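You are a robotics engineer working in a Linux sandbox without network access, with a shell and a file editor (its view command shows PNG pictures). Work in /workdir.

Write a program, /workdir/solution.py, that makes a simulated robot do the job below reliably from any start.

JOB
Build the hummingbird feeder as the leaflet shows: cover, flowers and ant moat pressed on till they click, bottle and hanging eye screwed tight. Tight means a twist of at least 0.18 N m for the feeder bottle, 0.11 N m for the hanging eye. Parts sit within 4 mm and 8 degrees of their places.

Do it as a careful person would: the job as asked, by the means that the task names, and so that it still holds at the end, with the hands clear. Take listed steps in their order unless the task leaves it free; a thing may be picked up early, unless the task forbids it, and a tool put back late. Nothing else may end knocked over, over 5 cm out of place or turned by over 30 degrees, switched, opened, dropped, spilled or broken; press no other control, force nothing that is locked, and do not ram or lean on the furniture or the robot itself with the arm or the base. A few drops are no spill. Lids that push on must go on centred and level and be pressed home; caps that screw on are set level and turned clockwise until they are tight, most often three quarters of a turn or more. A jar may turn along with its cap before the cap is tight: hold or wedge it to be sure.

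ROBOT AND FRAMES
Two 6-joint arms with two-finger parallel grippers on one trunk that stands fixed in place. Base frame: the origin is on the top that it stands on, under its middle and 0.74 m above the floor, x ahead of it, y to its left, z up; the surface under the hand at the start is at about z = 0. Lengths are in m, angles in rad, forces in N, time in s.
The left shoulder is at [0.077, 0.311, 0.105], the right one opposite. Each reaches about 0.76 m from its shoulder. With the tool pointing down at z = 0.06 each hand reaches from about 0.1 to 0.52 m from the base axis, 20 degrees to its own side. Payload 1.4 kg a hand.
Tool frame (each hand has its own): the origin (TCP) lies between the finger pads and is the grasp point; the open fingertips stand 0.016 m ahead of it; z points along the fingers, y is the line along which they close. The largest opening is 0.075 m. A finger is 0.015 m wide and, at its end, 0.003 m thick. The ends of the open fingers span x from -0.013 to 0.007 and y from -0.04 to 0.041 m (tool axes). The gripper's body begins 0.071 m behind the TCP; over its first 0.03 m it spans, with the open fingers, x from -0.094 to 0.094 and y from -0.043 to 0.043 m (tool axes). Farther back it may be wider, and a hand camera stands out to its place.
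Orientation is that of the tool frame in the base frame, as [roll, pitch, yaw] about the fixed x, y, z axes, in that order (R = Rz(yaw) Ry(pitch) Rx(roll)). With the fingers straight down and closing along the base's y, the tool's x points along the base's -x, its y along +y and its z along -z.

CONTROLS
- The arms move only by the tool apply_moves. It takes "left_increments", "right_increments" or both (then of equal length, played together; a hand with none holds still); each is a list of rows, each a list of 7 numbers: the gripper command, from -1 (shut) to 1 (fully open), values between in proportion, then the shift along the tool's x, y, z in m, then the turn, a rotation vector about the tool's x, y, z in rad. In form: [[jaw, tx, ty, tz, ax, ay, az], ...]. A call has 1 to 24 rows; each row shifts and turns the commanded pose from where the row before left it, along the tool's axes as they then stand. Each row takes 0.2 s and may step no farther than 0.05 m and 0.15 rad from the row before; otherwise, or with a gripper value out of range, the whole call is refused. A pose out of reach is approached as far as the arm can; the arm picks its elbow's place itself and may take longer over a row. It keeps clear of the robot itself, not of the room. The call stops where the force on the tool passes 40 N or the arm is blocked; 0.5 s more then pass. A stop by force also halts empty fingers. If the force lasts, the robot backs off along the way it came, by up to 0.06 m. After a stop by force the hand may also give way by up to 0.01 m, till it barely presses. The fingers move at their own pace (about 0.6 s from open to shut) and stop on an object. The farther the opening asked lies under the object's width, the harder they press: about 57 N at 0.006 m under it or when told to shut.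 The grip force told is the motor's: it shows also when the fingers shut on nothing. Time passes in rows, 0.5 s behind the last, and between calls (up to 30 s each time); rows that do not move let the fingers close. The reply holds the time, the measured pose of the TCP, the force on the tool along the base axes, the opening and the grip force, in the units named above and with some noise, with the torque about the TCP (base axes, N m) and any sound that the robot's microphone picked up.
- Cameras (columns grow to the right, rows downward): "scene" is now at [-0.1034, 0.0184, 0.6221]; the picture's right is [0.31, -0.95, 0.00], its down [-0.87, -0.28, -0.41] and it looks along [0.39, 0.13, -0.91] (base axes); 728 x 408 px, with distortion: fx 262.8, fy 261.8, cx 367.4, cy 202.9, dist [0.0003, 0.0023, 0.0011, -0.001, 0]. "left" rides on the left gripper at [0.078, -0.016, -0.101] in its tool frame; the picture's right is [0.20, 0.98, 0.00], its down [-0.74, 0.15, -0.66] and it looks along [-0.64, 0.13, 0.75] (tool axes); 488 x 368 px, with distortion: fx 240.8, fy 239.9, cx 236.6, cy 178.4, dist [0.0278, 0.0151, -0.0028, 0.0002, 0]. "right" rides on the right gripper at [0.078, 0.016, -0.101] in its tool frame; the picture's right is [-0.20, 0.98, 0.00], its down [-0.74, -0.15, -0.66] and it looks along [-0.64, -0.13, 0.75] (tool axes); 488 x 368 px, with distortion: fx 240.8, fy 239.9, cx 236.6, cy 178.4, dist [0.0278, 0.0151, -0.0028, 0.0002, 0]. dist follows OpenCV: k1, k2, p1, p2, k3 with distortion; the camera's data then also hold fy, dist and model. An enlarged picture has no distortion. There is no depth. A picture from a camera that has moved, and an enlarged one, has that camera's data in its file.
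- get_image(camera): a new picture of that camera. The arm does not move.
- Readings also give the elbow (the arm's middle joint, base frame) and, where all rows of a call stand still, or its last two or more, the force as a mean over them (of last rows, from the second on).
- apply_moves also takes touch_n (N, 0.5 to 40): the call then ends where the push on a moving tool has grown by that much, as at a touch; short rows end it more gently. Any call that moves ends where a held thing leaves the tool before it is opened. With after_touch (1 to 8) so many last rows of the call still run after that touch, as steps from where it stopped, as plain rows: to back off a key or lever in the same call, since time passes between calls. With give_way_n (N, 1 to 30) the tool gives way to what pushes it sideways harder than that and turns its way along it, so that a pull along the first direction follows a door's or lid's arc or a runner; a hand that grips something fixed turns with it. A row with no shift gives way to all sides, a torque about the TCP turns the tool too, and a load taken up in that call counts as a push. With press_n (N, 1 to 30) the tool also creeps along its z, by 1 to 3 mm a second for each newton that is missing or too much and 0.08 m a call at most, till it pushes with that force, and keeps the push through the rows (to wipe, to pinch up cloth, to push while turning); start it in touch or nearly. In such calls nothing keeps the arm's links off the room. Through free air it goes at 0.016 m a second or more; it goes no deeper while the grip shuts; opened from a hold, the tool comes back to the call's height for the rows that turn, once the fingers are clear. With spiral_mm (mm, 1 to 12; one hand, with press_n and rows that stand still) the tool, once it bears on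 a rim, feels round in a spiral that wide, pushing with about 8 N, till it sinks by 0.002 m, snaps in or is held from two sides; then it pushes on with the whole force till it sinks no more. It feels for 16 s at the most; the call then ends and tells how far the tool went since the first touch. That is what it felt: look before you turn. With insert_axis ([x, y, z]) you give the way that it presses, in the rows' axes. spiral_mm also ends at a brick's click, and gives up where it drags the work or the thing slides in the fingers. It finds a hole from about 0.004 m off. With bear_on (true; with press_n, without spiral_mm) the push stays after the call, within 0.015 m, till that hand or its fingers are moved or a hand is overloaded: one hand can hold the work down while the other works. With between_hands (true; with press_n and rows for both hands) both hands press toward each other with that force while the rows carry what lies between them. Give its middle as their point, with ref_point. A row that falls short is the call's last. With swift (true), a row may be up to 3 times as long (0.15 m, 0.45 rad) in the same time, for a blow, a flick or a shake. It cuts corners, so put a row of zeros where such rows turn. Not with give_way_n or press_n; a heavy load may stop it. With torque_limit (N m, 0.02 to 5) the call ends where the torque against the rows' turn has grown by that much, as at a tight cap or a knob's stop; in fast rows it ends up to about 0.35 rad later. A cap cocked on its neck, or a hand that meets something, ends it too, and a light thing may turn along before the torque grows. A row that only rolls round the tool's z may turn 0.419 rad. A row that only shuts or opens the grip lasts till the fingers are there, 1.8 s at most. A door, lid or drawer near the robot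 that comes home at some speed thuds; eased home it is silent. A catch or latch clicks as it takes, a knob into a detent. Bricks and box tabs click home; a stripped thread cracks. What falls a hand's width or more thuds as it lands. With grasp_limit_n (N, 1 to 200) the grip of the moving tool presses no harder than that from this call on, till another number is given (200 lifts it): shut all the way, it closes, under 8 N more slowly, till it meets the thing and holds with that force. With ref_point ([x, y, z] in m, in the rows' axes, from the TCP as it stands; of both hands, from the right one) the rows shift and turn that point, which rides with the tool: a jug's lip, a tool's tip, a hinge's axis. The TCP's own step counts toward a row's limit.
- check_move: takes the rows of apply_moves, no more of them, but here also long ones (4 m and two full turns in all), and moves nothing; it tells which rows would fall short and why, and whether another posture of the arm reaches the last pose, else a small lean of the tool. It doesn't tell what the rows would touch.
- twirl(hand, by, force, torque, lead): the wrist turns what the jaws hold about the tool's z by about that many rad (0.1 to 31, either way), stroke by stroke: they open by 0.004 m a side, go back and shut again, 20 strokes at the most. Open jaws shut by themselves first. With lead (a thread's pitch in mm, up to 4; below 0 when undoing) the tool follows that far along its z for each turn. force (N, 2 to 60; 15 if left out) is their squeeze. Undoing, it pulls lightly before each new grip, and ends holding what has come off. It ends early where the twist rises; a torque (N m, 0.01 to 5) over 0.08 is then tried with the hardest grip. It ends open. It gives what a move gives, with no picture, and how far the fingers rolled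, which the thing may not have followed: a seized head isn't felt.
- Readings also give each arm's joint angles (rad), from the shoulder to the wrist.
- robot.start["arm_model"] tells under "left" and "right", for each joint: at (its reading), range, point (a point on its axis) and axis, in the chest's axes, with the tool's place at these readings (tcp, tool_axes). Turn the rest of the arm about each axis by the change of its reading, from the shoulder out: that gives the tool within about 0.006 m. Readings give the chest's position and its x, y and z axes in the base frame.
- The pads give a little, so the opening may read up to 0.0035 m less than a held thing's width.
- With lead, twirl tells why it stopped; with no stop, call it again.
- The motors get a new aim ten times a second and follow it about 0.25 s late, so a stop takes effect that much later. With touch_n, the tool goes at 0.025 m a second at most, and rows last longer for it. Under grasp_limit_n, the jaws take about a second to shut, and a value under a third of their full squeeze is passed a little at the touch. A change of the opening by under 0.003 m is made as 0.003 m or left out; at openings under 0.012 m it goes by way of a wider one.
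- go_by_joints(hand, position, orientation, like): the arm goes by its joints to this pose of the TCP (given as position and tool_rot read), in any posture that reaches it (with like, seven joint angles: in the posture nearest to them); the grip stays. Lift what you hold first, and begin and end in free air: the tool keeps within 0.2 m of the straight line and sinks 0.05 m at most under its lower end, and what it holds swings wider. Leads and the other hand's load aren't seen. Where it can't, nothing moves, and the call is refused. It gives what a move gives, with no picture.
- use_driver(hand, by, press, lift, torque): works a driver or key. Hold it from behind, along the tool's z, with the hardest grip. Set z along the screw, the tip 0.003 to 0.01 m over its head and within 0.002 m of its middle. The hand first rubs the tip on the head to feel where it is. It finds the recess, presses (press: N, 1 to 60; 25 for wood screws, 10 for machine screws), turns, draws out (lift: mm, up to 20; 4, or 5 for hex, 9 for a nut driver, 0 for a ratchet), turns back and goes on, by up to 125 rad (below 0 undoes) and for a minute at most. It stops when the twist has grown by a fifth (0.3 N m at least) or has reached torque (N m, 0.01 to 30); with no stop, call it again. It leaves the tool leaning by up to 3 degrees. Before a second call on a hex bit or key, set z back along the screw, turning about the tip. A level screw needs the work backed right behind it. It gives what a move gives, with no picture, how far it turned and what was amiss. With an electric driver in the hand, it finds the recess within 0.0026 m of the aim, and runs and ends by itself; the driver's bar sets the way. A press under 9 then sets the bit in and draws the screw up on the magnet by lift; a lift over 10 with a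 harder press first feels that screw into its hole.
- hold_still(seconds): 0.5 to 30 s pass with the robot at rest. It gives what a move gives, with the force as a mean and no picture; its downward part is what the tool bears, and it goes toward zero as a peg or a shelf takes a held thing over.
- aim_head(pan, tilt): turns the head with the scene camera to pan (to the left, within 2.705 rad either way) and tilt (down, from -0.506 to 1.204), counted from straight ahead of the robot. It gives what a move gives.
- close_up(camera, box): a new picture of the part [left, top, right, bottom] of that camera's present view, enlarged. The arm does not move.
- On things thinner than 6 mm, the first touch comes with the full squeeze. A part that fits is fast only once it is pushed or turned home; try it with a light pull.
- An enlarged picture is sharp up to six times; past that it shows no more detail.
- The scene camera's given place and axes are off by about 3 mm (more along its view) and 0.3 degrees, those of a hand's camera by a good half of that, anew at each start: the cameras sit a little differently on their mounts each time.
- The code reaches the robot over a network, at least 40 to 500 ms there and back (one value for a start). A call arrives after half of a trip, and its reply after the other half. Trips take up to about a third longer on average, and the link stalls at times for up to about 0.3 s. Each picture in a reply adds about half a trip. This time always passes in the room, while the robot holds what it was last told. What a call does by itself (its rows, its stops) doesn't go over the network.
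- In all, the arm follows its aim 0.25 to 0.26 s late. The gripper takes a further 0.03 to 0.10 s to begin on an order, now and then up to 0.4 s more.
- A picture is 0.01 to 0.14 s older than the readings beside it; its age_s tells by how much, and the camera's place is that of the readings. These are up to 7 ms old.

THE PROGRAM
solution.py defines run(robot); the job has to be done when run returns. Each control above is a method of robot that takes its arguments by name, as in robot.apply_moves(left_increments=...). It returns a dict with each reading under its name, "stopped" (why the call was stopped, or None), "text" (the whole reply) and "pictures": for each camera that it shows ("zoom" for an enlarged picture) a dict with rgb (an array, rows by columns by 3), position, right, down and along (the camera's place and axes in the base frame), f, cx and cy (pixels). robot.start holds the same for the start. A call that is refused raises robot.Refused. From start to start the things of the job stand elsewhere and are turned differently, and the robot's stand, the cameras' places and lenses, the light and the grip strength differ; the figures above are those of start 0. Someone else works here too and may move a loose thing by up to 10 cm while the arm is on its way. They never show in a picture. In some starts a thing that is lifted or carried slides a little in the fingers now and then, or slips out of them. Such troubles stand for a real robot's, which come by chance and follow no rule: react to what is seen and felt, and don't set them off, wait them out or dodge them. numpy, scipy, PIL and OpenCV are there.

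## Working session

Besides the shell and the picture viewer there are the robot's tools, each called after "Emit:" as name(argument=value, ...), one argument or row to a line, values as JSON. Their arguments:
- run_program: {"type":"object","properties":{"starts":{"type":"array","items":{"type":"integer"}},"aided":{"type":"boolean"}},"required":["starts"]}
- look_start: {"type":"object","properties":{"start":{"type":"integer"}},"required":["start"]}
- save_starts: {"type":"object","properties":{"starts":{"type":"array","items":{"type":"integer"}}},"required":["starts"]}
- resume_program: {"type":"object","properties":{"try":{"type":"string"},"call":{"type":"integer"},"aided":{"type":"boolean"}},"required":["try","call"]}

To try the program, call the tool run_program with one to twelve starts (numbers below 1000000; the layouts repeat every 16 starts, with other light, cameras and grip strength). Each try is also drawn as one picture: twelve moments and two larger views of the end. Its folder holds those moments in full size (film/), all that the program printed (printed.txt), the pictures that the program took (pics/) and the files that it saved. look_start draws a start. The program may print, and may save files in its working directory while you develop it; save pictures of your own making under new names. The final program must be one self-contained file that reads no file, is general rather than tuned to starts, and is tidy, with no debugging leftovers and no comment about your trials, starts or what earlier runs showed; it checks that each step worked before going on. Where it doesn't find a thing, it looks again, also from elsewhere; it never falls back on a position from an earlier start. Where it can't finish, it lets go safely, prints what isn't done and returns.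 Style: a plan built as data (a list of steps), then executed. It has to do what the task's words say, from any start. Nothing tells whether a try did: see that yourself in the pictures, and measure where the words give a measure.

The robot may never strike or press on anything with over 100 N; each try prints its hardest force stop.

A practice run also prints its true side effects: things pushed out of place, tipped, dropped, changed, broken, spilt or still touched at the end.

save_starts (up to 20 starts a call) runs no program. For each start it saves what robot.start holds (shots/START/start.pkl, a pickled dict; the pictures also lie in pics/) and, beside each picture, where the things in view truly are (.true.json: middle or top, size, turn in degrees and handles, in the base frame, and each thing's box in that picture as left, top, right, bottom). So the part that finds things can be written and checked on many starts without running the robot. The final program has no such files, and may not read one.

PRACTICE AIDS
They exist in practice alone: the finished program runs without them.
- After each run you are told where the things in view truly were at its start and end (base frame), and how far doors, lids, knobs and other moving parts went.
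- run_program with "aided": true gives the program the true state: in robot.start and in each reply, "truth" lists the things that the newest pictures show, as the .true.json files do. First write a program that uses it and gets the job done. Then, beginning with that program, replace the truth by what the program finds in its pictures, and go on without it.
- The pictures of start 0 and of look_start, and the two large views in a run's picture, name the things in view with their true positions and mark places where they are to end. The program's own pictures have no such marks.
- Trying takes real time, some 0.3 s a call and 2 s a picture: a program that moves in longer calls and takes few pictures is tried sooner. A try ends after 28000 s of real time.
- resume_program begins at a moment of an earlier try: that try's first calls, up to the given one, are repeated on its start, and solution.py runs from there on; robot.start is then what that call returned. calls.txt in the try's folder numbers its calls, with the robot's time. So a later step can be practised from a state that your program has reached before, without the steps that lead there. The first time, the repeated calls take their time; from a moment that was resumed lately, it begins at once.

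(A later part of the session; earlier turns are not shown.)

```bash
cd /workdir; cat src/i_hands.py
```

```text
from h_setup import *  # BUILD


# --------------------------------------------------------------------------------------
# Handling: choosing a hold, picking up, passing from arm to arm by way of the table, letting go
# --------------------------------------------------------------------------------------

SLANTS = [*np.arange(-0.2, 0.95, 0.1), 1.1, 1.3, 1.5, 2.5, -0.5, -0.8, -1.1, -1.4, -2.42]
HOVER = 15 * MM
JAW_MARGIN = 16 * MM
RELAY_COST = 1.0
FULL_SQUEEZE, SOFT_SQUEEZE = 200, 3  # newtons


@dataclass
class Hold:
    """A grip with the hand's pose in the part's frame."""
    grip: Grip
    slant: float
    hand: np.ndarray

    def turned(self, angle):
        return Hold(self.grip, self.slant, spin(angle) @ self.hand)

    @property
    def opening(self):
        return min(WIDEST, self.grip.width * MM + JAW_MARGIN)

    @property
    def makeshift(self):
        """Whether it will only do for picking up a part that has fallen over."""
        return self.grip.depth < 3 or not -0.3 < self.slant < 1.0


def over(hand, height):
    """A hand's pose raised within the plane of its fingers."""
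    up = unit(UP - hand[:3, 1] * hand[2, 1])
    return pose(up * height / up[2]) @ hand


@lru_cache
def holds_for(name):
    return [Hold(grip, slant, grip.hand(turn, slant))
            for grip in KINDS[name].grips for turn in grip.headings for slant in SLANTS]


class Handling(Survey):
    def overhang(self, thing, T, hands):
        """How far a thing at a pose stands up above the fingertips."""
        return thing.bulk(T)[:, 3].max() - hands[..., 2, 3] - FINGERTIP * hands[..., 2, 2]

    def efforts(self, arm, thing, T, at_seat=False, holds=None):
        """For each hold (rows) and each of its like turns (columns), how awkward it is with the thing at a pose."""
        holds, turns = holds or holds_for(thing.name), thing.kind.turns(at_seat)
        hands = T @ np.array([spin(turn) for turn in turns]) @ np.array([[hold.hand] for hold in holds])
        above = hands.copy()
        above[..., 2, 3] += np.maximum(self.overhang(thing, T, hands), thing.kind.entry * MM) + HOVER
        postures, offset = arm.solve(hands), arm.reading - arm.posture
        spare = np.minimum(leeway(postures + offset), leeway(arm.solve(above) + offset))
        hosts = [other for other in self.besides(thing) if not at_seat
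                 and distances(np.r_[apply(T, thing.kind.shape.centre)[:2], 0, 0][None], other.bulk()) < 0]
        cylinders = self.obstacles(arm, [thing, *hosts])
        surrounds = (norm(cylinders[:, :2] - T[:2, 3]) < 5 * MM) & (cylinders[:, 3] > thing.bulk(T)[0, 3]) & at_seat
        cylinders = np.vstack([cylinders[~surrounds], *[host.posts() for host in hosts]])
        cylinders = cylinders[(cylinders[:, 3] > thing.bottom(T) + 1.5 * MM) | (not hosts)]
        room, widths = np.zeros(spare.shape), np.array([[hold.opening] for hold in holds])
        for width in np.unique(widths):
            some = (spare > 0.05) & (widths == width)
            if some.any():
                room[some] = np.min([self.clearance(arm, postures[some], opening, cylinders, floor=-0.02)
                                     for opening in [width] + [width - JAW_MARGIN] * bool(hosts)], 0)
                fingers = carried(hands[some], hand_spheres(arm, width))
                too_deep = min(thing.bottom(T), 0.04) - MM - (fingers[..., 2] - fingers[..., 3]).min(1)
                room[some] = np.where(too_deep > 0, np.minimum(room[some], -3 * too_deep), room[some])
                if self.other(arm).steadying:
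                    room[some] = np.minimum(room[some], self.hands_apart(arm, hands[some], width))
        room = np.minimum(room, (hands @ arm.camera.nominal)[..., 2, 3] - LOW_THINGS - 0.022)
        reach = norm(hands[..., :2, 3] - arm.base[:2, 3])
        effort = (0.06 / np.maximum(spare, 0.01) + 4 * MM / np.maximum(room, MM) - room.clip(max=0) / MM
                  + 2 * reach ** 2 + 4 * (1 + hands[..., 2, 2]) + 0.05 * postures[..., 5] ** 2)
        effort += sum(3 * np.exp(-norm(postures - mishap) ** 2) for mishap in arm.mishaps)
        effort += np.array([[hold.grip.handicap + 2.5 * (hold.slant < -0.3)] for hold in holds]) * at_seat
        return effort + NO_WAY * (2 * (spare <= 0.05) + (room <= 2 * MM))

    def transfer(self, thing, origins, targets, at_seat=False):
        """The cost, arm and hold of the easiest carry, given each arm's efforts at its two ends."""
        total = np.array([origin + target.min(1, keepdims=True) for origin, target in zip(origins, targets)])
        arm, hold, turn = np.unravel_index(total.argmin(), total.shape)
        return total.min(), self.arms[arm], holds_for(thing.name)[hold].turned(thing.kind.turns(at_seat)[turn])

    def free_spots(self, thing, count):
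        """Poses on the bare table between the arms at which a thing may be set down."""
        dish, spots = self.all("dish")[0], []
        corners_and_sides = np.vstack([around(4, np.pi / 4) * 0.085, around(4) * 0.06])
        jig = [(x, y, 0.045, 0) for x, y, _ in apply(dish.pose, corners_and_sides)]
        board = [(*other.home[:2], 0.06, 0) for other in self.things if other.kind.rest and other.found]
        cylinders = np.vstack([self.obstacles(self.arms[0], [thing]), jig + board])
        stance = pose(turn=thing.pose) if lean(thing.pose) > 45 * DEG else np.eye(4)
        if lean(stance) > 120 * DEG:  # upside down, it is first laid on its side
            stance = pose(turn=[102 * DEG, 0, 0])
        stance = raised(stance, -thing.bottom(stance))
        footprint = thing.bulk(stance)[:, [0, 1, 3, 2]] * [1, 1, 0, 1]
        for x, y, turn in self.random.uniform([0.08, -0.2, -np.pi], [0.45, 0.25, np.pi], (3000, 3)):
            T = pose([x, y, 0]) @ spin(turn)
            if min(distances(carried(T, footprint), cylinders), self.from_backdrop(carried(T, footprint))) > 0.012:
                spots.append(T @ stance)
            if len(spots) == count:
                break
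        return spots

    def next_carry(self, thing, goal):
        """The cost, arm and hold with which to carry a thing to its seat; also a spot where it
        has to be set down and taken anew, if that is the easier way."""
        origins = [self.efforts(arm, thing, thing.pose) for arm in self.arms]
        targets = [self.efforts(arm, thing, goal, at_seat=True) for arm in self.arms]
        ways = [(*self.transfer(thing, origins, targets), None)]
        for spot in self.free_spots(thing, 60) if ways[0][0] > (NO_WAY if thing.kind.sunk else 2 + RELAY_COST) else []:
            between = [self.efforts(arm, thing, spot) for arm in self.arms]
            cost, arm, hold = self.transfer(thing, origins, between)
            ways.append((cost + self.transfer(thing, between, targets)[0] + RELAY_COST, arm, hold, spot))
        return min(ways, key=lambda way: way[0])

    def open_jaws(self, arm, opening):
        arm.jaw = opening
        self.play(arm, [arm.aim] * 2)
        if arm.gentle:
            self.play(arm, [arm.aim], grasp_limit_n=FULL_SQUEEZE)
            arm.gentle = False

    def squeeze(self, arm, force):
        """Shut the fingers and wait until they rest."""
        arm.jaw, arm.gentle = 0.0, force < FULL_SQUEEZE
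        for _ in range(6 if arm.gentle else 1):
            before = arm.opening
            self.play(arm, [arm.aim] * 2, grasp_limit_n=force)
            if before - arm.opening < 0.5 * MM:
                break

    def ease_to(self, arm, aim, step):
        count = int(np.abs(aim - arm.aim).max() / step) + 2
        self.play(arm, [*np.linspace(arm.aim, aim, count)[1:], aim, aim])

    def relax(self, arm):
        """Take all strain off the joints where they stand."""
        for _ in range(3):
            if np.abs(arm.strain).max() > 0.6:
                self.ease_to(arm, arm.reading + arm.droop_and_friction(arm.reading)[0], 0.03)

    def make_way(self, arm, place):
        """Take the other arm away from a place where this one is going."""
        other = self.other(arm)
        if not other.steadying:
            crossing = other.name == "right" and min(place[1], arm.hand.pose[1, 3]) < -0.05
            self.park(other, 1.4 if crossing else LOOKOUTS[0][0][self.arms.index(other)])

    def align(self, arm, frame, measure, weights, tries):
        """Bring the hand or its load to a goal, which measure() finds anew after each move."""
        for attempt in range(tries + 1):
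            goal = measure()
            error = gap(frame.pose, goal)
            DEV.note("  align", error[:3] / MM, error[3:] / DEG, weights @ error)  # DEV
            if np.abs(weights @ error).max() < 1.1 + 0.15 * attempt or attempt == tries:
                return error
            self.trim(arm, frame, goal, weights)

    def locate(self, arm, thing):
        thing.found = self.look_around(arm.camera, thing)
        if not thing.found and not thing.fitted:
            self.recognise(arm.camera, [thing], [thing.centre], 30 * MM, True)
        if not thing.found:
            thing.found = thing.fitted
            raise Failure(f"the {thing.name} is not where it was")
        return thing.pose

    def grip_pose(self, arm, thing, hold):
        """Look where the hand has to go for a hold on a thing that it has come close to."""
        hand = self.locate(arm, thing) @ hold.hand
        step = gap(arm.hand.pose, hand)
        if norm(step[3:]) > 20 * DEG or norm(step[:2]) > 12 * MM + 0.4 * abs(step[2]):
            raise Failure(f"the {thing.name} does not lie as it did")
        return hand

    def take_hold(self, arm, thing, hold):
        self.make_way(arm, thing.centre)
        height = max(0.0, self.overhang(thing, thing.pose, thing.pose @ hold.hand)) + HOVER
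        arm.jaw = hold.opening
        arm.mishaps.append(arm.solve(thing.pose @ hold.hand))
        self.travel(arm, arm.solve(over(thing.pose @ hold.hand, height)))
        for across in (2.2, 1.0, 1.0):
            self.align(arm, arm.hand, lambda: over(self.grip_pose(arm, thing, hold), height),
                       np.diag(1 / deviations(across, 8, 2.5, 3)), 3)
            self.straight(arm, raised(thing.pose @ hold.hand, 0.5 * MM))
            if gap(thing.pose @ hold.hand, arm.hand.pose)[2] < 5 * MM:
                self.close_on(arm, thing, hold)
                arm.mishaps.pop()
                return
            self.straight(arm, over(arm.hand.pose, HOVER))
        raise Failure(f"the fingers do not get down around the {thing.name}")

    def close_on(self, arm, thing, hold):
        up = 0.6 if thing.kind.soft else 1.0 + hold.grip.depth / 12
        self.align(arm, arm.hand, lambda: self.grip_pose(arm, thing, hold),
                   np.diag(1 / deviations(1.2, up, 1.2, 2 if thing.kind.folds else 6)), 3)
        self.squeeze(arm, SOFT_SQUEEZE if thing.kind.soft else FULL_SQUEEZE)
        DEV.note("gripped", thing.name, arm.opening / MM, hold.grip.width)  # DEV
        if not (-10 if thing.kind.soft else -4) < arm.opening / MM - hold.grip.width < 3:
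            raise Failure(f"the fingers did not close on the {thing.name}")
        thing.attach(arm.hand)
        thing.loosen(deviations(0.7, 0.5, 1.2, 1.5))
        arm.load, arm.hold = thing, hold

    def pick(self, arm, thing, hold):
        self.take_hold(arm, thing, hold)
        thing.fastened = False
        self.straight(arm, raised(arm.hand.pose, max(thing.kind.entry * MM + HOVER, 0.025)), 4 * MM, free=False)
        self.check_load(arm)

    def feels_load(self, arm):
        return arm.opening > 0.3 * arm.hold.grip.width * MM

    def check_load(self, arm):
        """See how the load lies in the fingers."""
        thing = arm.load
        if not self.feels_load(arm):
            raise Failure(f"the {thing.name} has slipped from the fingers")
        if thing.kind.soft:
            across, share = thing.local[1, :3], 1 - (arm.opening / MM + 0.7) / arm.hold.grip.width
            thing.squashed = ring_shape(pose(turn=np.eye(3) - share * np.outer(across, across)))
        if not self.look_around(arm.camera, thing):
            raise Failure(f"the {thing.name} cannot be made out in the fingers")

    def release(self, arm, host=None, opening=None):
        """Open the fingers; the load stays on its host, or on the table."""
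        self.relax(arm)
        thing, arm.load = arm.load, None
        thing.squashed = None
        thing.attach(host)
        thing.loosen(deviations(0.7, 1.5, 1.5, 1.5))
        self.open_jaws(arm, min(WIDEST, opening or arm.opening + 12 * MM))

    def withdraw(self, arm, thing):
        height = self.overhang(thing, thing.pose, arm.hand.pose) + HOVER
        if height > 0:
            self.straight(arm, raised(arm.hand.pose, height))

    def get_clear(self, arm):
        """Open an empty hand and raise it over the things around it."""
        if not arm.jaw:
            self.open_jaws(arm, min(WIDEST, max(arm.opening + 5 * MM, 13 * MM)))
        tips = apply(arm.hand.pose, UP * FINGERTIP)
        cylinders = np.vstack([thing.bulk() for thing in self.things])
        top = cylinders[norm(cylinders[:, :2] - tips[:2]) < cylinders[:, 2] + 0.04, 3].max(initial=LOW_THINGS)
        if tips[2] < top + HOVER / 2:
            self.straight(arm, raised(arm.hand.pose, top + HOVER - tips[2]))

    def set_down(self, arm, spot):
        thing = arm.load
        self.make_way(arm, spot[:3, 3])
        self.travel(arm, arm.solve(raised(spot, HOVER + 10 * MM) @ inv(thing.local)))
        self.look_around(arm.camera, thing)
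        self.straight(arm, raised(spot, -3 * MM) @ inv(thing.local), 4 * MM, free=False)
        self.release(arm)
        thing.place(None, pose([*thing.pose[:2, 3], spot[2, 3]], spin(heading(thing.pose @ inv(spot))) @ spot),
                    AS_FALLEN / 3 if lean(spot) > 0.1 else deviations(3, 0.5, 0.3, 3))
        self.withdraw(arm, thing)
        self.locate(arm, thing)

    def easiest(self, arm, poses, at_seat=False):
        """Of some poses for the load as it is held, and their like turns, the cost, pose and turn of the easiest."""
        thing = arm.load
        as_held = Hold(arm.hold.grip, 0, inv(thing.local))
        efforts = np.array([self.efforts(arm, thing, T, at_seat, [as_held])[0] for T in poses])
        best, turn = np.unravel_index(efforts.argmin(), efforts.shape)
        return efforts.min(), poses[best], spin(thing.kind.turns(at_seat)[turn])

    def put_aside(self, arm):
        """Set the load down on the bare table."""
        spots = self.free_spots(arm.load, 40)
        cost, spot, turn = self.easiest(arm, spots) if spots else (NO_WAY, None, None)
        if cost >= NO_WAY:
            raise Failure(f"there is no room to set the {arm.load.name} down")
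        self.straight(arm, raised(arm.hand.pose, HOVER), free=False)
        self.set_down(arm, spot @ turn)
```

```bash
cd /workdir; cat src/j_fit.py src/k_screw.py
```

```text
from i_hands import *  # BUILD


# --------------------------------------------------------------------------------------
# Fitting: entering a seat and pressing home
# --------------------------------------------------------------------------------------

@dataclass
class Seat:
    """Where a part belongs, in the frame of the part that takes it."""
    host: Thing
    local: np.ndarray
    landmarks: tuple = ()

    @property
    def pose(self):
        return self.host.pose @ self.local

    def goal(self, thing):
        """Where the hand lets the thing go: a soft one is only put into the seat's mouth."""
        return raised(self.pose, (thing.kind.entry + 4) * MM * thing.kind.soft)

    def nearest(self, thing):
        """The seated pose that is turned most nearly as the thing is now."""
        turn = heading(inv(self.pose) @ thing.pose)
        return self.pose @ spin(turn - wrap(turn, 2 * np.pi / thing.kind.folds) if thing.kind.keyed else turn)

    def offset(self, thing):
        """How far the thing is from being seated, in the seat's axes."""
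        return gap(np.eye(4), inv(self.nearest(thing)) @ thing.pose)

    def contains(self, thing):
        """Whether the thing has gone into the seat's mouth."""
        offset = self.offset(thing)
        lined_up = norm(offset[:2]) < 4.5 * MM and norm(offset[3:]) < 25 * DEG
        return lined_up and -5 < offset[2] / MM < thing.kind.entry - 2

    def bears(self, thing):
        """Whether the thing sits in its place."""
        offset = self.offset(thing)
        return norm(offset[:3]) < 3.2 * MM and norm(offset[3:]) < 7 * DEG


class Fitting(Handling):
    def present(self, arm, seat):
        """Carry the load to a place above its seat."""
        thing = arm.load
        cost, _, turn = self.easiest(arm, [seat.goal(thing)], at_seat=True)
        if cost > NO_WAY + 10:
            raise Failure(f"the {arm.name} hand cannot bring the {thing.name} to its place")
        self.make_way(arm, seat.pose[:3, 3])
        self.travel(arm, arm.solve(raised(seat.pose @ turn, thing.kind.entry * MM + HOVER) @ inv(thing.local)))

    def find_seat(self, arm, seat):
        for _ in range(3):
            if any([self.look(arm.camera, thing) for thing in (*seat.landmarks, seat.host)]):
                return seat.pose
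            arm.loosen(3 * arm.STRAY)
        if not self.look_around(arm.camera, seat.host):
            raise Failure(f"the {seat.host.name} cannot be seen")
        return seat.pose

    def measure(self, arm, seat):
        """Look at the load and its seat; returns the load's offset from being seated."""
        self.check_load(arm)
        self.find_seat(arm, seat)
        DEV.note("  offset", seat.offset(arm.load)[:3] / MM, seat.offset(arm.load)[3:] / DEG)  # DEV
        return seat.offset(arm.load)

    def hover(self, arm, seat, height, tolerance, tries):
        """Line the load up at a height from which the shoulder alone swings it into the seat's mouth."""
        thing = arm.load
        swing = arm.jacobian(thing.pose[:3, 3])[:, 1]
        swing /= swing[2]

        def goal():
            self.measure(arm, seat)
            return nudge(seat.nearest(thing) @ pose(UP * thing.kind.entry * MM), swing * height)

        off_the_swing = np.eye(6) - np.outer(swing - np.eye(6)[2], np.eye(6)[2])
        self.align(arm, thing, goal, off_the_swing / tolerance[:, None], tries)

    def dip(self, arm, seat, depth):
        """Swing the load down by the shoulder alone, to a depth below the seat's mouth."""
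        thing = arm.load
        drop = seat.offset(thing)[2] - thing.kind.entry * MM + depth
        step = -np.eye(6)[1] * drop / arm.jacobian(thing.pose[:3, 3])[2, 1]
        self.follow(arm, arm.reading + np.outer([0.5, 1], step), free=False)

    def enter(self, arm, seat):
        """Bring the load into the mouth of its seat."""
        mouth = arm.load.kind.entry * MM
        for attempt in range(8):
            offset = self.measure(arm, seat)
            if norm(offset[:2]) < 0.7 * MM and -2 * MM < offset[2] - mouth < -0.7 * MM:
                self.dip(arm, seat, 5 * MM)
                offset = self.measure(arm, seat)
            if seat.contains(arm.load):
                return
            if offset[2] < mouth - 2 * MM:
                self.straight(arm, raised(arm.hand.pose, mouth + 3.5 * MM - offset[2]), free=False)
            self.lower(arm, seat, mouth + 3.5 * MM)
            tolerance = deviations(0.4 if attempt else 0.6, 2, 0.9, 1.3 if arm.load.kind.keyed else 8)
            self.hover(arm, seat, 3.2 * MM, tolerance, 3)
            self.dip(arm, seat, 4.5 * MM)
        raise Failure(f"the {arm.load.name} did not enter its seat")

    def lower(self, arm, seat, height):
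        """Move the load straight to a height over its seated pose."""
        thing = arm.load
        self.straight(arm, seat.nearest(thing) @ pose(UP * height) @ inv(thing.local), 3 * MM, free=False)

    def look_into(self, arm, thing, seat):
        """Look how a ring has come to rest in its seat: flat, or leaning on the wall."""
        self.find_seat(arm, seat)
        camera, roughly = arm.camera, deviations(1, 1.5, 8, 8)
        thing.place(seat.host, seat.local, deviations(0.5, 1, 0.7, 1))
        if self.look(camera, thing):
            return
        stances = [seat.local @ spin(turn) @ pose([0, 4 * MM, 8 * MM], [tilt, 0, 0])
                   for turn in thing.kind.turns() for tilt in (0.5, 0.8, 1.1)]
        picture = self.snap(camera, apply(seat.pose, UP * 10 * MM) + around(8) @ camera.pose[:3, :3].T * 24 * MM)

        def worth(stance):
            thing.place(seat.host, stance, roughly)
            expected, spread = thing.seen_from(camera)[0], 2 * thing.spread_from(camera)
            return picture.fit(thing.shape, expected, spread, self.blockers(camera, thing), 3 * MM).worth

        thing.place(seat.host, max(stances, key=worth), roughly)
        self.locate(arm, thing)

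    def tamp(self, thing, seat):
        """With shut fingers, push down the high side of a ring that leans within its seat. The fingers
        slide down the wall with their straight edge, or as nearly so as an arm can turn."""
        x, y, _ = -(inv(seat.pose) @ thing.pose)[:3, 2] * np.sign(thing.pose[2, 2])
        hands = [spin(np.arctan2(y, x)) @ pose([(13 - 3 * abs(np.sin(turn))) * MM, 0, 28 * MM], [0, -0.45, 0])
                 @ spin(np.pi + turn) @ DOWN @ pose(turn=[0, -0.34, 0]) @ pose([-5 * MM, 0, -FINGERTIP])
                 for turn in sorted(np.arange(-1.6, 1.61, 0.1), key=abs)]
        arms = sorted(self.arms, key=lambda arm: norm(thing.centre - arm.base[:3, 3]))
        ways = [(arm, hand) for hand in hands for arm in arms
                if leeway(arm.solve(seat.pose @ raised(hand, HOVER / 2)) + arm.reading - arm.posture) > 0.12]
        if not ways:
            raise Failure(f"neither hand can get at the {thing.name}")
        arm, hand = ways[0]
        DEV.say("tamp", arm.name, [h is hand for h in hands].index(True) / 20)  # DEV
        self.make_way(arm, thing.centre)
        arm.jaw = 0.0
        self.travel(arm, arm.solve(seat.pose @ raised(hand, HOVER)))
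        for height, across in ((HOVER, 2), (0.0, 0.7)):
            self.align(arm, arm.hand, lambda: self.find_seat(arm, seat) @ raised(hand, height),
                       np.diag(1 / deviations(across, 2, 2, 4)), 3)
        for height in (-27 * MM, 0.0):
            self.straight(arm, seat.pose @ raised(hand, height), 3 * MM, free=False)
        self.open_jaws(arm, 50 * MM)
        self.look_into(arm, thing, seat)

    def push(self, arm, force, point):
        """Bear straight down on a point with a force."""
        J = arm.jacobian(point)
        sinking = np.linalg.solve(J, [0, 0, -1, 0, 0, 0])
        droop, friction = arm.droop_and_friction(arm.reading)
        self.ease_to(arm, arm.reading + droop + np.clip(sinking, -1, 1) * friction - J[2] * force / STIFFNESS, 0.015)

    def press(self, arm, snaps):
        """Push on the load harder and harder until so many joints have snapped; tells whether they have."""
        for force in (6, 14, 21, 27, 32, 36):
            if self.snaps < snaps:
                self.push(arm, force, arm.load.pose[:3, 3])
                DEV.note("  pushed", force, arm.force, self.snaps)  # DEV
        self.relax(arm)
        return self.snaps >= snaps
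from j_fit import *  # BUILD


# --------------------------------------------------------------------------------------
# Screwing
# --------------------------------------------------------------------------------------

BEARING_DOWN = 7.0  # newtons, while turning
SIDE_GRIP = Grip((0, 0, 21), 50, 5, 0)
STAND_OFF = pose([0, 0, -42 * MM])


class Screwing(Fitting):
    def orbit(self, seat, hand, angles, pitch=0.0):
        """The poses of a hand that goes round the axis of a seat, along a thread."""
        axis = seat.pose
        return np.array([axis @ pose(UP * pitch * a / (2 * np.pi), UP * a) @ inv(axis) @ hand for a in angles])

    def scope(self, arm, seat, hand, way):
        """How far a hand can go round a seat, anticlockwise (1) or clockwise (-1)."""
        angles = np.arange(0, 4.4, 0.05)
        hands = self.orbit(seat, hand, way * angles)
        spare, room = leeway(arm.solve(hands) + arm.reading - arm.posture), self.hands_apart(arm, hands, 43 * MM)
        fine = (spare > min(0.1, spare[0] - 0.005)) & (room > min(3 * MM, room[0] - MM))
        return angles[np.cumprod(fine) > 0][-1]

    def turn(self, arm, seat, start, angles, **options):
        """Turn the hand clockwise through angles, counted from its starting pose, while it bears down."""
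        hands = self.orbit(seat, start, [angles[0] + 0.05, *angles], arm.load.kind.pitch * MM)
        readings, aims = arm.readings_for(arm.solve(hands)), []
        for before, reading in zip(readings, readings[1:]):
            droop, friction = arm.droop_and_friction(reading)
            J = joint_motions(link_frames(arm.carrier, arm.true_joints(reading)), seat.pose[:3, 3])
            strain = np.clip(10 * unit(reading - before), -1, 1)
            aims.append(reading + droop + strain * friction - J[2] * BEARING_DOWN / STIFFNESS)
        return self.play(arm, aims, **options)

    def stroke(self, arm, seat, twist):
        """Turn the load as far as the arm can: briskly while the thread has far to go, and then
        bit by bit. Tells whether it has become tight."""
        thing = arm.load
        self.push(arm, BEARING_DOWN - 2, seat.pose[:3, 3])
        free_run = (self.measure(arm, seat)[2] / MM - 1.0) / thing.kind.pitch * 2 * np.pi
        start = arm.hand.pose
        scope = self.scope(arm, seat, start, -1)
        DEV.note("stroke", scope, free_run)  # DEV
        if min(scope, free_run) > 0.2:
            self.turn(arm, seat, start, -np.arange(0.1, min(scope, free_run) + 0.01, 0.1), torque_limit=0.4)
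        for _ in range(120):
            turned = wrap(heading(start @ inv(arm.hand.pose)) - 2) + 2
            if turned > scope - 0.08 and arm.moment[2] < twist / 2:
                break
            self.turn(arm, seat, start, [-turned - (np.clip(arm.moment[2], 0.2, twist - 0.1) + 0.45) / STIFFNESS[5]])
            DEV.note("  turned", turned * 1000, arm.moment * 100, arm.force, seat.offset(thing)[:3] / MM, self.other(arm).moment[2], level=1)  # DEV
            if arm.moment[2] > twist:
                return True
        return False

    def regrip(self, arm, seat):
        """Let go, swing back as far as the arm can, and take hold again."""
        thing, slant = arm.load, arm.hold.slant
        holds = [hold.turned(turn) for hold in holds_for(thing.name) if hold.slant == slant and hold.grip.depth > 3
                 for turn in thing.kind.turns()]
        self.release(arm, seat.host, max(hold.opening for hold in holds) - 4 * MM)
        start = arm.hand.pose
        angles = np.array([wrap(heading(thing.pose @ hold.hand @ inv(start)) - 2) + 2 for hold in holds])
        best = np.where(angles < self.scope(arm, seat, start, 1) + 0.03, angles, -9).argmax()
        way_back = np.linspace(-angles[best], 0, int(abs(angles[best]) / 0.12) + 2)
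        hands = self.orbit(seat, thing.pose @ holds[best].hand, way_back)
        self.follow(arm, arm.readings_for(arm.solve(hands)))
        self.find_seat(arm, seat)
        self.close_on(arm, thing, holds[best])

    def screw(self, arm, seat, twist):
        """Turn the load until it resists with a twist (N m)."""
        for _ in range(50):
            if self.stroke(arm, seat, twist):
                return
            self.regrip(arm, seat)
        raise Failure(f"the {arm.load.name} does not get tight")

    def steady(self, arm, thing):
        """Hold a fitted part from the side, so that it cannot turn along."""
        x, y, _ = thing.centre - arm.base[:3, 3]
        hand = SIDE_GRIP.hand(np.arctan2(y, x) - 0.3 * np.sign(arm.base[1, 3]), np.pi / 2)
        arm.jaw = WIDEST
        self.travel(arm, arm.solve(pose(thing.pose[:3, 3]) @ hand @ STAND_OFF))
        arm.steadying = True
        arm.loosen(2 * arm.STRAY)
        self.align(arm, arm.hand, lambda: pose(self.locate(arm, thing)[:3, 3]) @ hand @ STAND_OFF,
                   np.diag(1 / deviations(3, 3, 2, 3)), 3)
        self.straight(arm, pose(thing.pose[:3, 3]) @ hand)
        self.align(arm, arm.hand, lambda: pose(self.locate(arm, thing)[:3, 3]) @ hand,
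                   np.diag(1 / deviations(1, 1.5, 0.8, 4)), 3)
        self.squeeze(arm, FULL_SQUEEZE)
        self.relax(arm)
        DEV.note("steadied", arm.opening / MM, arm.force)  # DEV
        if abs(arm.opening / MM - SIDE_GRIP.width) > 4:
            raise Failure(f"the fingers did not close on the {thing.name}")

    def stop_steadying(self, arm):
        if arm.steadying:
            self.relax(arm)
            self.open_jaws(arm, WIDEST)
            arm.steadying = False
            self.straight(arm, arm.hand.pose @ STAND_OFF)
```

```bash
cd /workdir; cat src/l_plan.py; cat tmp/sol_full.py; cat dev/lg.sh; cat dev/emu.py; cat tmp/em4.py
```

```text
from k_screw import *  # BUILD


# --------------------------------------------------------------------------------------
# Carrying out a step of the leaflet
# --------------------------------------------------------------------------------------

ATTEMPTS = 8


class Assembly(Screwing):
    snaps_due = 0  # how many snap joints the fitted parts have
    seat = None  # the one being worked on

    def let_down(self, arm, seat, step):
        """For a part that simply rests in its seat."""
        self.enter(arm, seat)
        self.lower(arm, seat, -2 * MM)
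        for force in (5, 10):
            if self.measure(arm, seat)[2] > 1.5 * MM:
                self.push(arm, force, arm.load.pose[:3, 3])

    def drop_in(self, arm, seat, step):
        """For a part whose seat is too narrow for the fingers; they stay just above its rim."""
        self.measure(arm, seat)
        height = FINGERTIP + 4.4 * MM - arm.load.local[2, 3]
        self.lower(arm, seat, (arm.load.kind.entry + 2) * MM + height)
        self.hover(arm, seat, height, deviations(0.4, 0.9, 0.9, 8), 6)

    def snap_on(self, arm, seat, step):
        self.enter(arm, seat)
        self.lower(arm, seat, 0.0)
        self.measure(arm, seat)
        if not self.press(arm, self.snaps_due + 1):
            raise Failure(f"the {arm.load.name} did not click")

    def screw_in(self, arm, seat, step):
        self.enter(arm, seat)
        self.screw(arm, seat, step.twist)
        if self.snaps < self.snaps_due and not self.press(arm, self.snaps_due):
            raise Failure(f"the {seat.host.name} has come loose")

    def pair_off(self, name, seats):
        """The part and seat to begin with, if each part is to go where it gets most easily."""
        things = [thing for thing in self.all(name) if thing.found and not thing.fitted]
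        if not things:
            raise Failure(f"no {name} can be found")
        origins = [[self.efforts(arm, thing, thing.pose) for arm in self.arms] for thing in things]
        targets = [[self.efforts(arm, things[0], seat.goal(things[0]), True) for arm in self.arms] for seat in seats]
        costs = np.array([[self.transfer(things[0], origin, target)[0] for target in targets] for origin in origins])
        order = min(itertools.permutations(range(len(seats)), len(things)),
                    key=lambda order: costs[range(len(things)), order].clip(0, 3 + RELAY_COST).sum())
        first = costs[range(len(things)), order].argmin()
        return things[first], seats[order[first]]

    def fetch(self, thing, seat):
        """Get a part into a hand that can fit it; returns that arm."""
        for _ in range(4):
            cost, arm, hold, spot = self.next_carry(thing, seat.goal(thing))
            DEV.note("CARRY", thing.name, cost, arm.name, hold.slant, spot is not None)  # DEV
            if cost >= NO_WAY + 15:
                break
            self.pick(arm, thing, hold)
            if spot is None:
                return arm
            self.set_down(arm, spot)
        raise Failure(f"neither hand can bring the {thing.name} to its place")

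    def retake(self, thing):
        """Take hold of a part that is in its seat but not yet home; returns the arm."""
        efforts = [self.efforts(arm, thing, thing.pose, True) for arm in self.arms]
        cost, arm, hold = self.transfer(thing, efforts, efforts, at_seat=True)
        if cost >= NO_WAY:
            raise Failure(f"neither hand can get at the {thing.name}")
        self.take_hold(arm, thing, hold)
        return arm

    def stand_in(self, arm, seat):
        """Leave the load standing in the mouth of its seat."""
        thing = arm.load
        self.approach(arm, seat)
        self.enter(arm, seat)
        self.lower(arm, seat, 3 * MM)
        self.release(arm, seat.host, arm.hold.opening)
        self.withdraw(arm, thing)

    def approach(self, arm, seat):
        offset = seat.offset(arm.load)
        if norm(offset[:2]) > 8 * MM or norm(offset[3:]) > 25 * DEG or offset[2] > arm.load.kind.entry * MM + 2 * HOVER:
            self.present(arm, seat)

    def inspect(self, arm, seat):
        """Let the load go and look how it sits."""
        thing = arm.load
        self.release(arm, seat.host, arm.hold.opening)
        self.stop_steadying(self.other(arm))
        self.withdraw(arm, thing)
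        if thing.kind.soft:
            self.look_into(arm, thing, seat)
        else:
            self.find_seat(arm, seat)
            self.locate(arm, thing)
        DEV.note("off", thing.name, seat.offset(thing)[:3] / MM, seat.offset(thing)[3:] / DEG, self.snaps)  # DEV

    def install(self, thing, seat, step):
        arm = next((arm for arm in self.arms if arm.load is thing), None)
        if not arm and thing.spread_from(None)[2, 2] > (3 * MM) ** 2:
            self.hunt(thing)
        if not thing.found:
            raise Failure(f"the {thing.name} cannot be found")
        if not arm and thing.kind.soft and norm(seat.offset(thing)[:2]) < 7.5 * MM and not seat.bears(thing):
            self.tamp(thing, seat)
        elif arm or not (seat.bears(thing) and (thing.fastened or not step.fastens)):
            tipped = not arm and lean(thing.pose) > 30 * DEG
            arm = arm or (self.retake(thing) if seat.contains(thing) else self.fetch(thing, seat))
            if step.fastens and (tipped or arm.hold.makeshift):
                self.stand_in(arm, seat)
                arm = self.retake(thing)
            if step.steadied:
                self.steady(self.other(arm), seat.host)
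            self.approach(arm, seat)
            step.method(self, arm, seat, step)
            thing.fastened = True
            self.inspect(arm, seat)
        if not seat.bears(thing):
            raise Failure(f"the {thing.name} does not sit in its place")
        thing.attach(seat.host)
        thing.fitted, self.snaps_due = True, max(self.snaps, self.snaps_due)
        for arm in self.arms:
            arm.mishaps.clear()

    def trace_fall(self, arm, seat):
        """Look for a load that has slipped out: in its seat, and then straight below."""
        thing = arm.load
        self.release(arm, None, arm.hold.opening)
        T, entry = thing.pose, thing.kind.entry
        if norm(seat.offset(thing)[:2]) < 8 * MM:
            part_way_in = raised(seat.nearest(thing), entry * MM / 4)
            thing.place(seat.host, inv(seat.host.pose) @ part_way_in, deviations(1, entry / 4, 3, 4))
        else:
            at_home = norm((thing.centre - thing.home)[:2]) < 20 * MM
            height = thing.kind.rest * MM if at_home else self.ground(thing, thing.centre)
            thing.place(None, raised(T, height - thing.bottom(T)), deviations(2, 2, 3, 8))
        self.get_clear(arm)
        with suppress(Failure):
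            self.locate(arm, thing)

    def let_go(self, arm, seat):
        """Leave the load where it is safe: in its seat if it has got that far, else on the table."""
        thing = arm.load
        if seat.contains(thing):
            self.release(arm, seat.host, arm.hold.opening)
            self.withdraw(arm, thing)
        else:
            self.put_aside(arm)

    def recover(self, seat, afresh):
        """After a failure, bring the hands into the clear and find what is missing. A hand keeps its
        load, unless the part is to be taken afresh."""
        for arm in self.arms:
            self.relax(arm)
            self.stop_steadying(arm)
        dropped = False
        for arm in self.arms:
            if arm.load:
                self.squeeze(arm, SOFT_SQUEEZE if arm.gentle else FULL_SQUEEZE)
                if not self.feels_load(arm):
                    self.trace_fall(arm, seat)
                    dropped = True
                elif not self.look_around(arm.camera, arm.load) or afresh:
                    self.let_go(arm, seat)
            else:
                self.get_clear(arm)
        for thing in self.missing():
            if thing.parent:
                self.hunt(thing)
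        if self.missing():
            self.survey(after_fall=dropped or afresh)
        for thing in self.missing():
            self.hunt(thing)

    def carry_out(self, step):
        host = self.all(step.host)[0]
        landmarks = tuple(thing for thing in self.things if thing.name == step.landmarks)
        seats, failures = [Seat(host, place, landmarks) for place in step.places], 0
        thing, self.seat = None, seats[0]
        while seats:
            try:
                if failures:
                    self.recover(self.seat, afresh=failures % 2 == 0)
                if not (thing and thing.found and not thing.fitted):
                    thing, self.seat = self.pair_off(step.part, seats)
                self.install(thing, self.seat, step)
                seats, failures = [seat for seat in seats if seat is not self.seat], 0
                DEV.checkpoint(self, f"{step.part}{len(seats)}")  # DEV
            except Failure as failure:
                failures += 1
                DEV.failed(self, failure)  # DEV
                if failures == ATTEMPTS:
                    raise

    def finish(self):
        """Let go of everything and take the hands away."""
        for arm in self.arms:
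            with suppress(Failure):
                self.stop_steadying(arm)
        for arm in self.arms:
            with suppress(Failure):
                if arm.load and self.feels_load(arm):
                    self.let_go(arm, self.seat)
            with suppress(Failure):
                if arm.load:
                    self.release(arm)
                self.get_clear(arm)
                self.stand_aside(arm)


# --------------------------------------------------------------------------------------
# The plan
# --------------------------------------------------------------------------------------

@dataclass
class Step:
    """Parts of one kind go to their places on a host. twist: the reading (N m) at which a thread is
    tight; it includes the friction of the wrist and of a rubbing collar. steadied: the other hand
    holds the host meanwhile. landmarks: parts that show where a hidden host is."""
    part: str
    host: str
    places: list
    method: object
    twist: float = 0.0
    steadied: bool = False
    landmarks: str = ""

    @property
    def fastens(self):
        return self.method in (Assembly.snap_on, Assembly.screw_in)


def places(height, radius=0.0, count=1, phase=0.0):
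    """Poses spaced evenly round a host's axis; lengths in millimetres."""
    return [spin(phase + 2 * np.pi * k / count) @ pose([radius * MM, 0, height * MM]) for k in range(count)]


# The cover is set a little anticlockwise, because tightening the bottle drags it clockwise.
PLAN = [
    Step("valve", "dish", places(4), Assembly.let_down),
    Step("perch", "dish", places(11.8, 62.7, 4), Assembly.let_down),
    Step("cover", "dish", places(22.4, phase=3 * DEG), Assembly.snap_on, landmarks="perch"),
    Step("flower", "cover", places(2.6, 42, 4, np.pi / 4), Assembly.snap_on),
    Step("ring", "cover", places(10.2), Assembly.drop_in),
    Step("bottle", "cover", places(13), Assembly.screw_in, twist=0.45),
    Step("moat", "bottle", places(98.4), Assembly.snap_on),
    Step("eye", "moat", places(23), Assembly.screw_in, twist=0.53, steadied=True),
]


def run(robot):
    robot = DEV.begin(robot)  # DEV
    assembly, remaining = Assembly(robot), list(PLAN)
    try:
        assembly.prepare()
        DEV.checkpoint(assembly, "cal")  # DEV
        while remaining:
            assembly.carry_out(remaining[0])
            remaining.pop(0)
    except (Failure, robot.Refused) as failure:
        print(f"Stopped: {failure}. Not done: {', '.join(step.part for step in remaining)}.")
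    else:
        print("The feeder is built.")
    finally:
        assembly.finish()
import sys;sys.path.insert(0,'/workdir/dev')
from dev import *
from l_plan import *
DEV.maxfails=4
#!/bin/bash
# lg.sh run from to [extra filter]
awk -v a=$2 -v b=$3 '$1>=a && $1<=b' /workdir/runs/$1/log.txt | grep -v -E "follow|trim|route|CHECKPOINT|stops so far: [0-9]+, the hardest at [0-9]+ N$|${4:- at (left|right) \[}" | sed -E 's/^ *([0-9]+) +[0-9.]+ /\1 /; s/ strain.*//' | cut -c1-${W:-150}
import sys,glob,json,io;sys.path.insert(0,'/workdir/dev')
from dev import *
from l_plan import *
NAMES={'float valve':'valve','perch':'perch','sealing ring':'ring','feeder cover':'cover','flower port':'flower','feeder bottle':'bottle','ant moat':'moat','hanging eye':'eye','feeder dish':'dish'}
def truth(n):
    T={}
    for s in os.listdir('/workdir/shots'):
        if int(s)%16==n%16:
            for f in glob.glob(f'/workdir/shots/{s}/pics/*.true.json'):
                j=json.load(open(f));j=j if isinstance(j,list) else j['things']
                for t in j:
                    if t['name'] in NAMES: T[(NAMES[t['name']],*np.round(t['centre'],2))]=np.array(t['centre'])
    out=[(a,np.array(p)) for a,p in {2:[('flower',(0.19,0.407,0.016)),('eye',(0.257,0.451,0.026))],6:[('flower',(0.213,0.412,0.016))]}.get(n%16,[])]
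    for k,v in T.items():
        if not any(a==k[0] and norm(b-v)<0.01 for a,b in out): out.append((k[0],v))
    return sorted(out,key=lambda t:t[0])
class Emu:
    def __init__(s,run):
        s.R=pickle.load(open(run+'/tiles.pkl','rb'))
        for b,d in s.R: d['rgb']=cv2.imdecode(d['rgb'],1)
        s.w=DEV.resume(Assembly,s,run+'/cp_look.pkl');c=s.w.scene;s.M=np.zeros((408*6,728*6,3),np.uint8);s.count=0
        for b,d in sorted(s.R,key=lambda x:x[1]['f']):
            k=6*c.f/d['f'];A=np.array([[k,0,6*c.middle[0]-.5-k*(d['cx']-.5)],[0,k,6*c.middle[1]-.5-k*(d['cy']-.5)]])
            cv2.warpAffine(d['rgb'],A,s.M.shape[1::-1],s.M,cv2.INTER_LINEAR,cv2.BORDER_TRANSPARENT)
    def close_up(s,camera,box):
        s.count+=1
        for b,d in s.R:
            if np.abs(np.subtract(b,box)).max()<3: return dict(pictures=dict(zoom=d))
        c=s.w.scene;z=728/(box[2]-box[0]);d=dict(s.R[0][1]);d.update(f=c.f*z,cx=(c.middle[0]-box[0])*z,cy=(c.middle[1]-box[1])*z)
        d['rgb']=cv2.resize(s.M[box[1]*6:box[3]*6,box[0]*6:box[2]*6],None,fx=z/6,fy=z/6,interpolation=cv2.INTER_AREA)
        return dict(pictures=dict(zoom=d))
DEV.looked=DEV.missed=lambda *a:None;DEV.log=io.StringIO()
import sys;sys.path.insert(0,'/workdir/dev')
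from emu import *
from mont import mont
ims=[]
for run in sorted(glob.glob('runs/046_start*')):
    n=int(run.split('start')[1])
    if sys.argv[1:] and str(n) not in sys.argv: continue
    e=Emu(run);w=e.w;t0=time.time();w.search(w.scene,KINDS,PATCHES);TT=truth(n)
    miss=[(a,p) for a,p in TT if not any(t.found and norm(t.centre-p)<0.015 for t in w.all(a))]
    wrong=[(t.name,(t.centre/MM).round()) for t in w.things if t.found and not any(a==t.name and norm(t.centre-p)<0.015 for a,p in TT)]
    print(n,len(TT),'pics',e.count,'%.0fs'%(time.time()-t0),'missed',[a for a,p in miss],'wrong',wrong,flush=True)
    for a,p in miss:
        u,v=(w.scene.pixels(p)*6).astype(int);im=cv2.resize(e.M[v-80:v+80,u-80:u+80,::-1],None,fx=1.4,fy=1.4);cv2.putText(im,f'{n} {a}',(3,14),0,0.5,(255,0,0),1);ims.append(im)
if ims: mont(ims,6,'tmp/a.png')
```

```bash
cd /workdir; cat dev/dev.py; W=170 bash dev/lg.sh 043_start111 85 145 | head -90
```

```text
"""Development hooks (not part of the final program)."""
import sys,os,pickle,builtins,time,re
os.environ.setdefault('OMP_NUM_THREADS','1')
sys.path[:0]=['/workdir/src','/workdir/dev','/workdir']
import numpy as np,cv2
from c_vision import *
def fmt(v):
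    if isinstance(v,(float,np.floating)): return f'{v:.2f}'
    if isinstance(v,np.ndarray): return '['+' '.join(f'{x:.1f}' for x in v.ravel())+']'
    return str(v)
def overlay(P,items,blockers=(),s=1.5,gain=1.0):
    im=cv2.resize(np.clip(P.rgb[:,:,::-1]*gain,0,255).astype(np.uint8),None,fx=s,fy=s,interpolation=cv2.INTER_CUBIC)
    for i,(sh,T) in enumerate(items):
        e=P.visible_edges(sh,T,[x for j,x in enumerate(items) if j!=i]+list(blockers),4)
        px=(P.project(apply(T,e.points))+0.5)*s-0.5
        for p,l in zip(px,e.outer): cv2.circle(im,(int(p[0]*16),int(p[1]*16)),10,(0,255,255) if l else (255,255,0),-1,cv2.LINE_AA,4)
    return im
KNOWN=re.compile(r'^(time_s|(left|right)_|chest|head pan|(left|right) joints allow)')
class Spy:
    def __init__(s,robot,dev): s._r=robot;s._d=dev;s.start=robot.start;s.Refused=robot.Refused
    def __getattr__(s,name):
        def f(**k):
            r=getattr(s._r,name)(**k);d=s._d;d.n+=1
            if 'time_s' in r:d.t=r['time_s']
            if r.get('truth'): d.truth=r['truth']
            pickle.dump((d.n,name,k,{a:b for a,b in r.items() if a!='pictures'}),d.calls)
            if name not in('close_up','get_image'):
                x=[l for l in r['text'].split('\n') if l and not KNOWN.match(l) and not l.startswith('truth')]
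                if x or r['stopped']: d.note('!!',name,r['stopped'],' | '.join(x)[:400])
            return r
        return f
class Dev:
    n=0;t=0;truth=None;log=None
    def begin(s,robot):
        s.log=open('log.txt','w',buffering=1);s.calls=open('calls.pkl','wb',buffering=0);os.makedirs('fits',exist_ok=True);s.t0=time.time();s.n=0
        s.truth=s.truth0=robot.start.get('truth');return Spy(robot,s)
    def note(s,*a,level=0):
        line=f'{s.n:4d} {s.t:6.1f} '+'.'*level+' '.join(fmt(v) for v in a)
        print(line,file=s.log)
    def say(s,*a): s.note(*a);print(' '.join(fmt(v) for v in a))
    def looked(s,w,P,cam,thing,expected,fit,surprise):
        g=gap(expected,fit.pose)
        s.note('look',cam.name,thing.name,'sup',fit.support,fit.count,'sur',round(surprise),'d',g[:3]/MM,g[3:]/DEG,'at',thing.local[:3,3]/MM,lean(thing.pose)/DEG,level=1)
        if s.log:
            bl=w.blockers(cam,thing)
            cv2.imwrite(f'fits/{s.n:04d}_{thing.name}.jpg',overlay(P,[(thing.shape,fit.pose)],bl))
            back=inv(cam.pose)
            pickle.dump(dict(png=cv2.imencode('.png',P.rgb)[1],f=P.f,middle=P.middle,cam=cam.name,campose=cam.pose,name=thing.name,expected=expected,fit=fit.pose,support=fit.support,held=any(a.load is thing for a in w.arms),
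                others=[(o.name,back@o.pose) for o in w.things if o.found and o is not thing],hands=[(a.opening,back@a.hand.pose) for a in w.arms]),open(f'fits/{s.n:04d}_{thing.name}.pkl','wb'))
    def missed(s,P,cam,thing,place):
        if s.log:
            cv2.imwrite(f'fits/{s.n:04d}_miss{thing.name}.jpg',P.rgb[:,:,::-1])
            pickle.dump(dict(png=cv2.imencode('.png',P.rgb)[1],f=P.f,middle=P.middle,cam=cam.name,campose=cam.pose,name=thing.name,place=place),open(f'fits/{s.n:04d}_miss{thing.name}.pk','wb'))
    def played(s,w,arm,reply): s.note('  at',arm.name,arm.hand.pose[:3,3]/MM,'F',arm.force,'M',arm.moment*100,'w',arm.opening/MM,'strain',arm.strain,level=2)
    def shot(s,w,cam,T,r,tag):
        P=w.snap(cam,T+around(8)@cam.pose[:3,:3].T*r);cv2.imwrite(f'fits/{s.n:04d}_{tag}.png',P.rgb[:,:,::-1])
    def failed(s,w,f):
        s.say('FAILURE',f);s.checkpoint(w,f'fail{s.n}')
        for c in ['scene']+[a.name for a in w.arms if a.hand.pose[2,3]<0.3]:
            r=w.robot.get_image(camera=c);cv2.imwrite(f'fits/{s.n:04d}_fail_{c}.jpg',np.asarray(r['pictures'][c]['rgb'],np.uint8)[:,:,::-1])
        s.fails=getattr(s,'fails',0)+1
        if s.fails>=getattr(s,'maxfails',99): raise SystemExit('too many failures')
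    def checkpoint(s,w,tag):
        d={k:v for k,v in w.__dict__.items() if k!='robot'};pickle.dump((s.n,d),open(f'cp_{tag}.pkl','wb'));s.note('CHECKPOINT',tag,'call',s.n)
    def resume(s,cls,robot,file):
        n,d=pickle.load(open(file,'rb'));w=cls.__new__(cls);w.__dict__.update(d);w.robot=robot;s.n=n;[t.__dict__.setdefault("squashed",None) for t in w.things];[a.__dict__.setdefault(k,v) for a in w.arms for k,v in dict(steadying=False,gentle=False,mishaps=[]).items()];[t.__dict__.setdefault("fastened",False) for t in w.things];w.__dict__.pop("backdrop") if len(w.backdrop[0])==4 and isinstance(w.backdrop[0],tuple) else 0;return w
DEV=builtins.DEV=Dev()
def calls(run):
    f=open(f'{run}/calls.pkl','rb');C={}
    while True:
        try: n,name,k,r=pickle.load(f)
        except Exception: return C
        C[n]=(name,k,r)
def loadfit(f):
    from b_parts import KINDS,gripper_shape,BOARD
    d=pickle.load(open(f,'rb'));d['P']=Picture(dict(rgb=cv2.imdecode(d['png'],1),f=d['f'],cx=d['middle'][0]+.5,cy=d['middle'][1]+.5))
    d['block']=[(KINDS[n].shape,T) for n,T in d['others']]+[(gripper_shape(round(o,4)),T) for o,T in d['hands']];d['T']=d['fit'];d['file']=f
    W=d['campose']@d['fit']
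    if d['name'] in('flower','eye','bottle') and W[2,3]<0.011: d['block'].append((BOARD,inv(d['campose'])@pose([*W[:2,3],0])))
    return d
85 fingers left 0.94 [4.5 -1.0 -3.0 -0.1 -6.9 -1.4]
86 .look left cover sup 0.97 918 sur 1 d [0.1 -0.7 -1.3] [0.1 0.1 0.1] at [161.1 24.8 0.0] 0.02
89 fingers left 0.99 [4.5 -1.0 -3.0 0.1 -7.1 -1.1]
90 .look left dish sup 0.87 1626 sur 2 d [3.0 0.9 0.0] [-0.1 0.3 0.2] at [380.3 188.3 5.9] 0.10
93 fingers left 0.95 [4.5 -0.9 -2.9 0.0 -7.4 -0.8]
94 .look left dish sup 0.83 1390 sur 3 d [-2.0 0.3 0.6] [-0.1 -0.0 -0.3] at [380.2 188.3 6.0] 0.08
94 calibrated left [-2.3 0.9 7.9 17.0 -12.1 5.3 0.0 -0.5 -1.2 -2.2 -0.1 0.0 0.7 0.0 0.1 1.2 1.0 -0.1] [7.9 2.0 -0.3 3.8 -13.6 -0.0] [0.6 -0.1 -1.6 -1.8 5.9 0.9]
96 CARRY valve 0.99 left 0.00 False
99 .look left valve sup 0.07 644 sur 0 d [-4.2 4.0 2.1] [-0.2 0.1 -0.0] at [193.1 200.9 0.0] 0.06
100 .look left valve sup 0.08 571 sur 0 d [-5.9 8.6 2.9] [11.1 0.7 3.8] at [193.1 200.9 0.0] 0.06
101 .look left valve sup 0.14 419 sur 0 d [-18.1 21.1 23.6] [9.9 -15.0 -13.1] at [193.1 200.9 0.0] 0.06
102 recognise left valve True [193.1 200.9 9.0] []
102 FAILURE the valve is not where it was
112 .look scene eye sup 0.86 104 sur 0 d [0.2 0.2 -0.2] [-0.1 0.1 0.0] at [565.6 408.1 4.0] 0.03
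113 .look scene ring sup 1.00 172 sur 0 d [0.0 0.0 -0.1] [0.3 -0.2 -0.0] at [527.5 362.3 21.0] 0.11
114 .look scene flower sup 0.93 97 sur 0 d [-0.1 -0.0 0.3] [0.1 -0.1 -0.2] at [490.8 435.3 6.0] 0.07
115 .look scene flower sup 0.94 96 sur 0 d [-0.1 -0.1 0.5] [0.1 0.1 0.2] at [526.2 477.9 6.0] 0.06
116 .look scene flower sup 0.93 101 sur 0 d [-0.1 -0.0 0.4] [0.1 -0.2 -0.1] at [455.6 392.9 6.0] 0.08
117 .look scene flower sup 0.91 94 sur 0 d [0.0 -0.1 0.1] [0.1 0.0 0.1] at [561.6 520.4 6.0] 0.07
118 .look scene perch sup 0.96 147 sur 1 d [0.0 -0.1 -0.8] [-0.3 0.3 -0.2] at [252.9 84.7 0.1] 0.36
119 .look scene perch sup 0.96 165 sur 1 d [0.2 0.1 0.4] [-0.1 0.3 -0.1] at [200.6 -112.2 -0.1] 0.35
120 .look scene perch sup 0.96 179 sur 1 d [0.0 0.0 -0.5] [-0.2 0.3 -0.1] at [347.4 31.9 0.1] 0.27
121 .look scene perch sup 0.97 206 sur 1 d [-0.1 -0.1 -0.2] [-0.3 0.2 -0.0] at [238.1 -205.3 0.0] 0.32
122 .look scene bottle sup 0.96 547 sur 1 d [0.4 0.5 -1.8] [0.1 -1.6 -2.4] at [600.5 450.4 4.2] 0.21
123 .look scene moat sup 0.93 651 sur 0 d [0.3 0.4 1.1] [-0.1 0.1 0.3] at [83.0 -82.3 -0.2] 0.14
124 .look scene cover sup 0.90 1114 sur 1 d [-0.1 0.0 0.0] [0.2 -0.0 0.0] at [161.1 24.8 -0.0] 0.02
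125 .look scene dish sup 0.89 1519 sur 0 d [-0.0 0.0 0.0] [-0.0 -0.0 -0.0] at [380.1 188.3 6.0] 0.07
138 recognise scene valve False [132.5 252.5 9.0] [9.0]
138 .look scene valve sup 0.90 519 sur 0 d [0.0 0.0 0.0] [0.0 0.0 0.0] at [132.9 252.8 0.0] 0.02
138 CARRY valve 7.74 right -0.80 True
139 !! apply_moves None right hand out of reach, approached as far as the arm can: row 24 (row 24: the arm would meet the robot's body; short by 0.004 m and 0.017 rad)
139 FAILURE the right arm was stopped on its way
```

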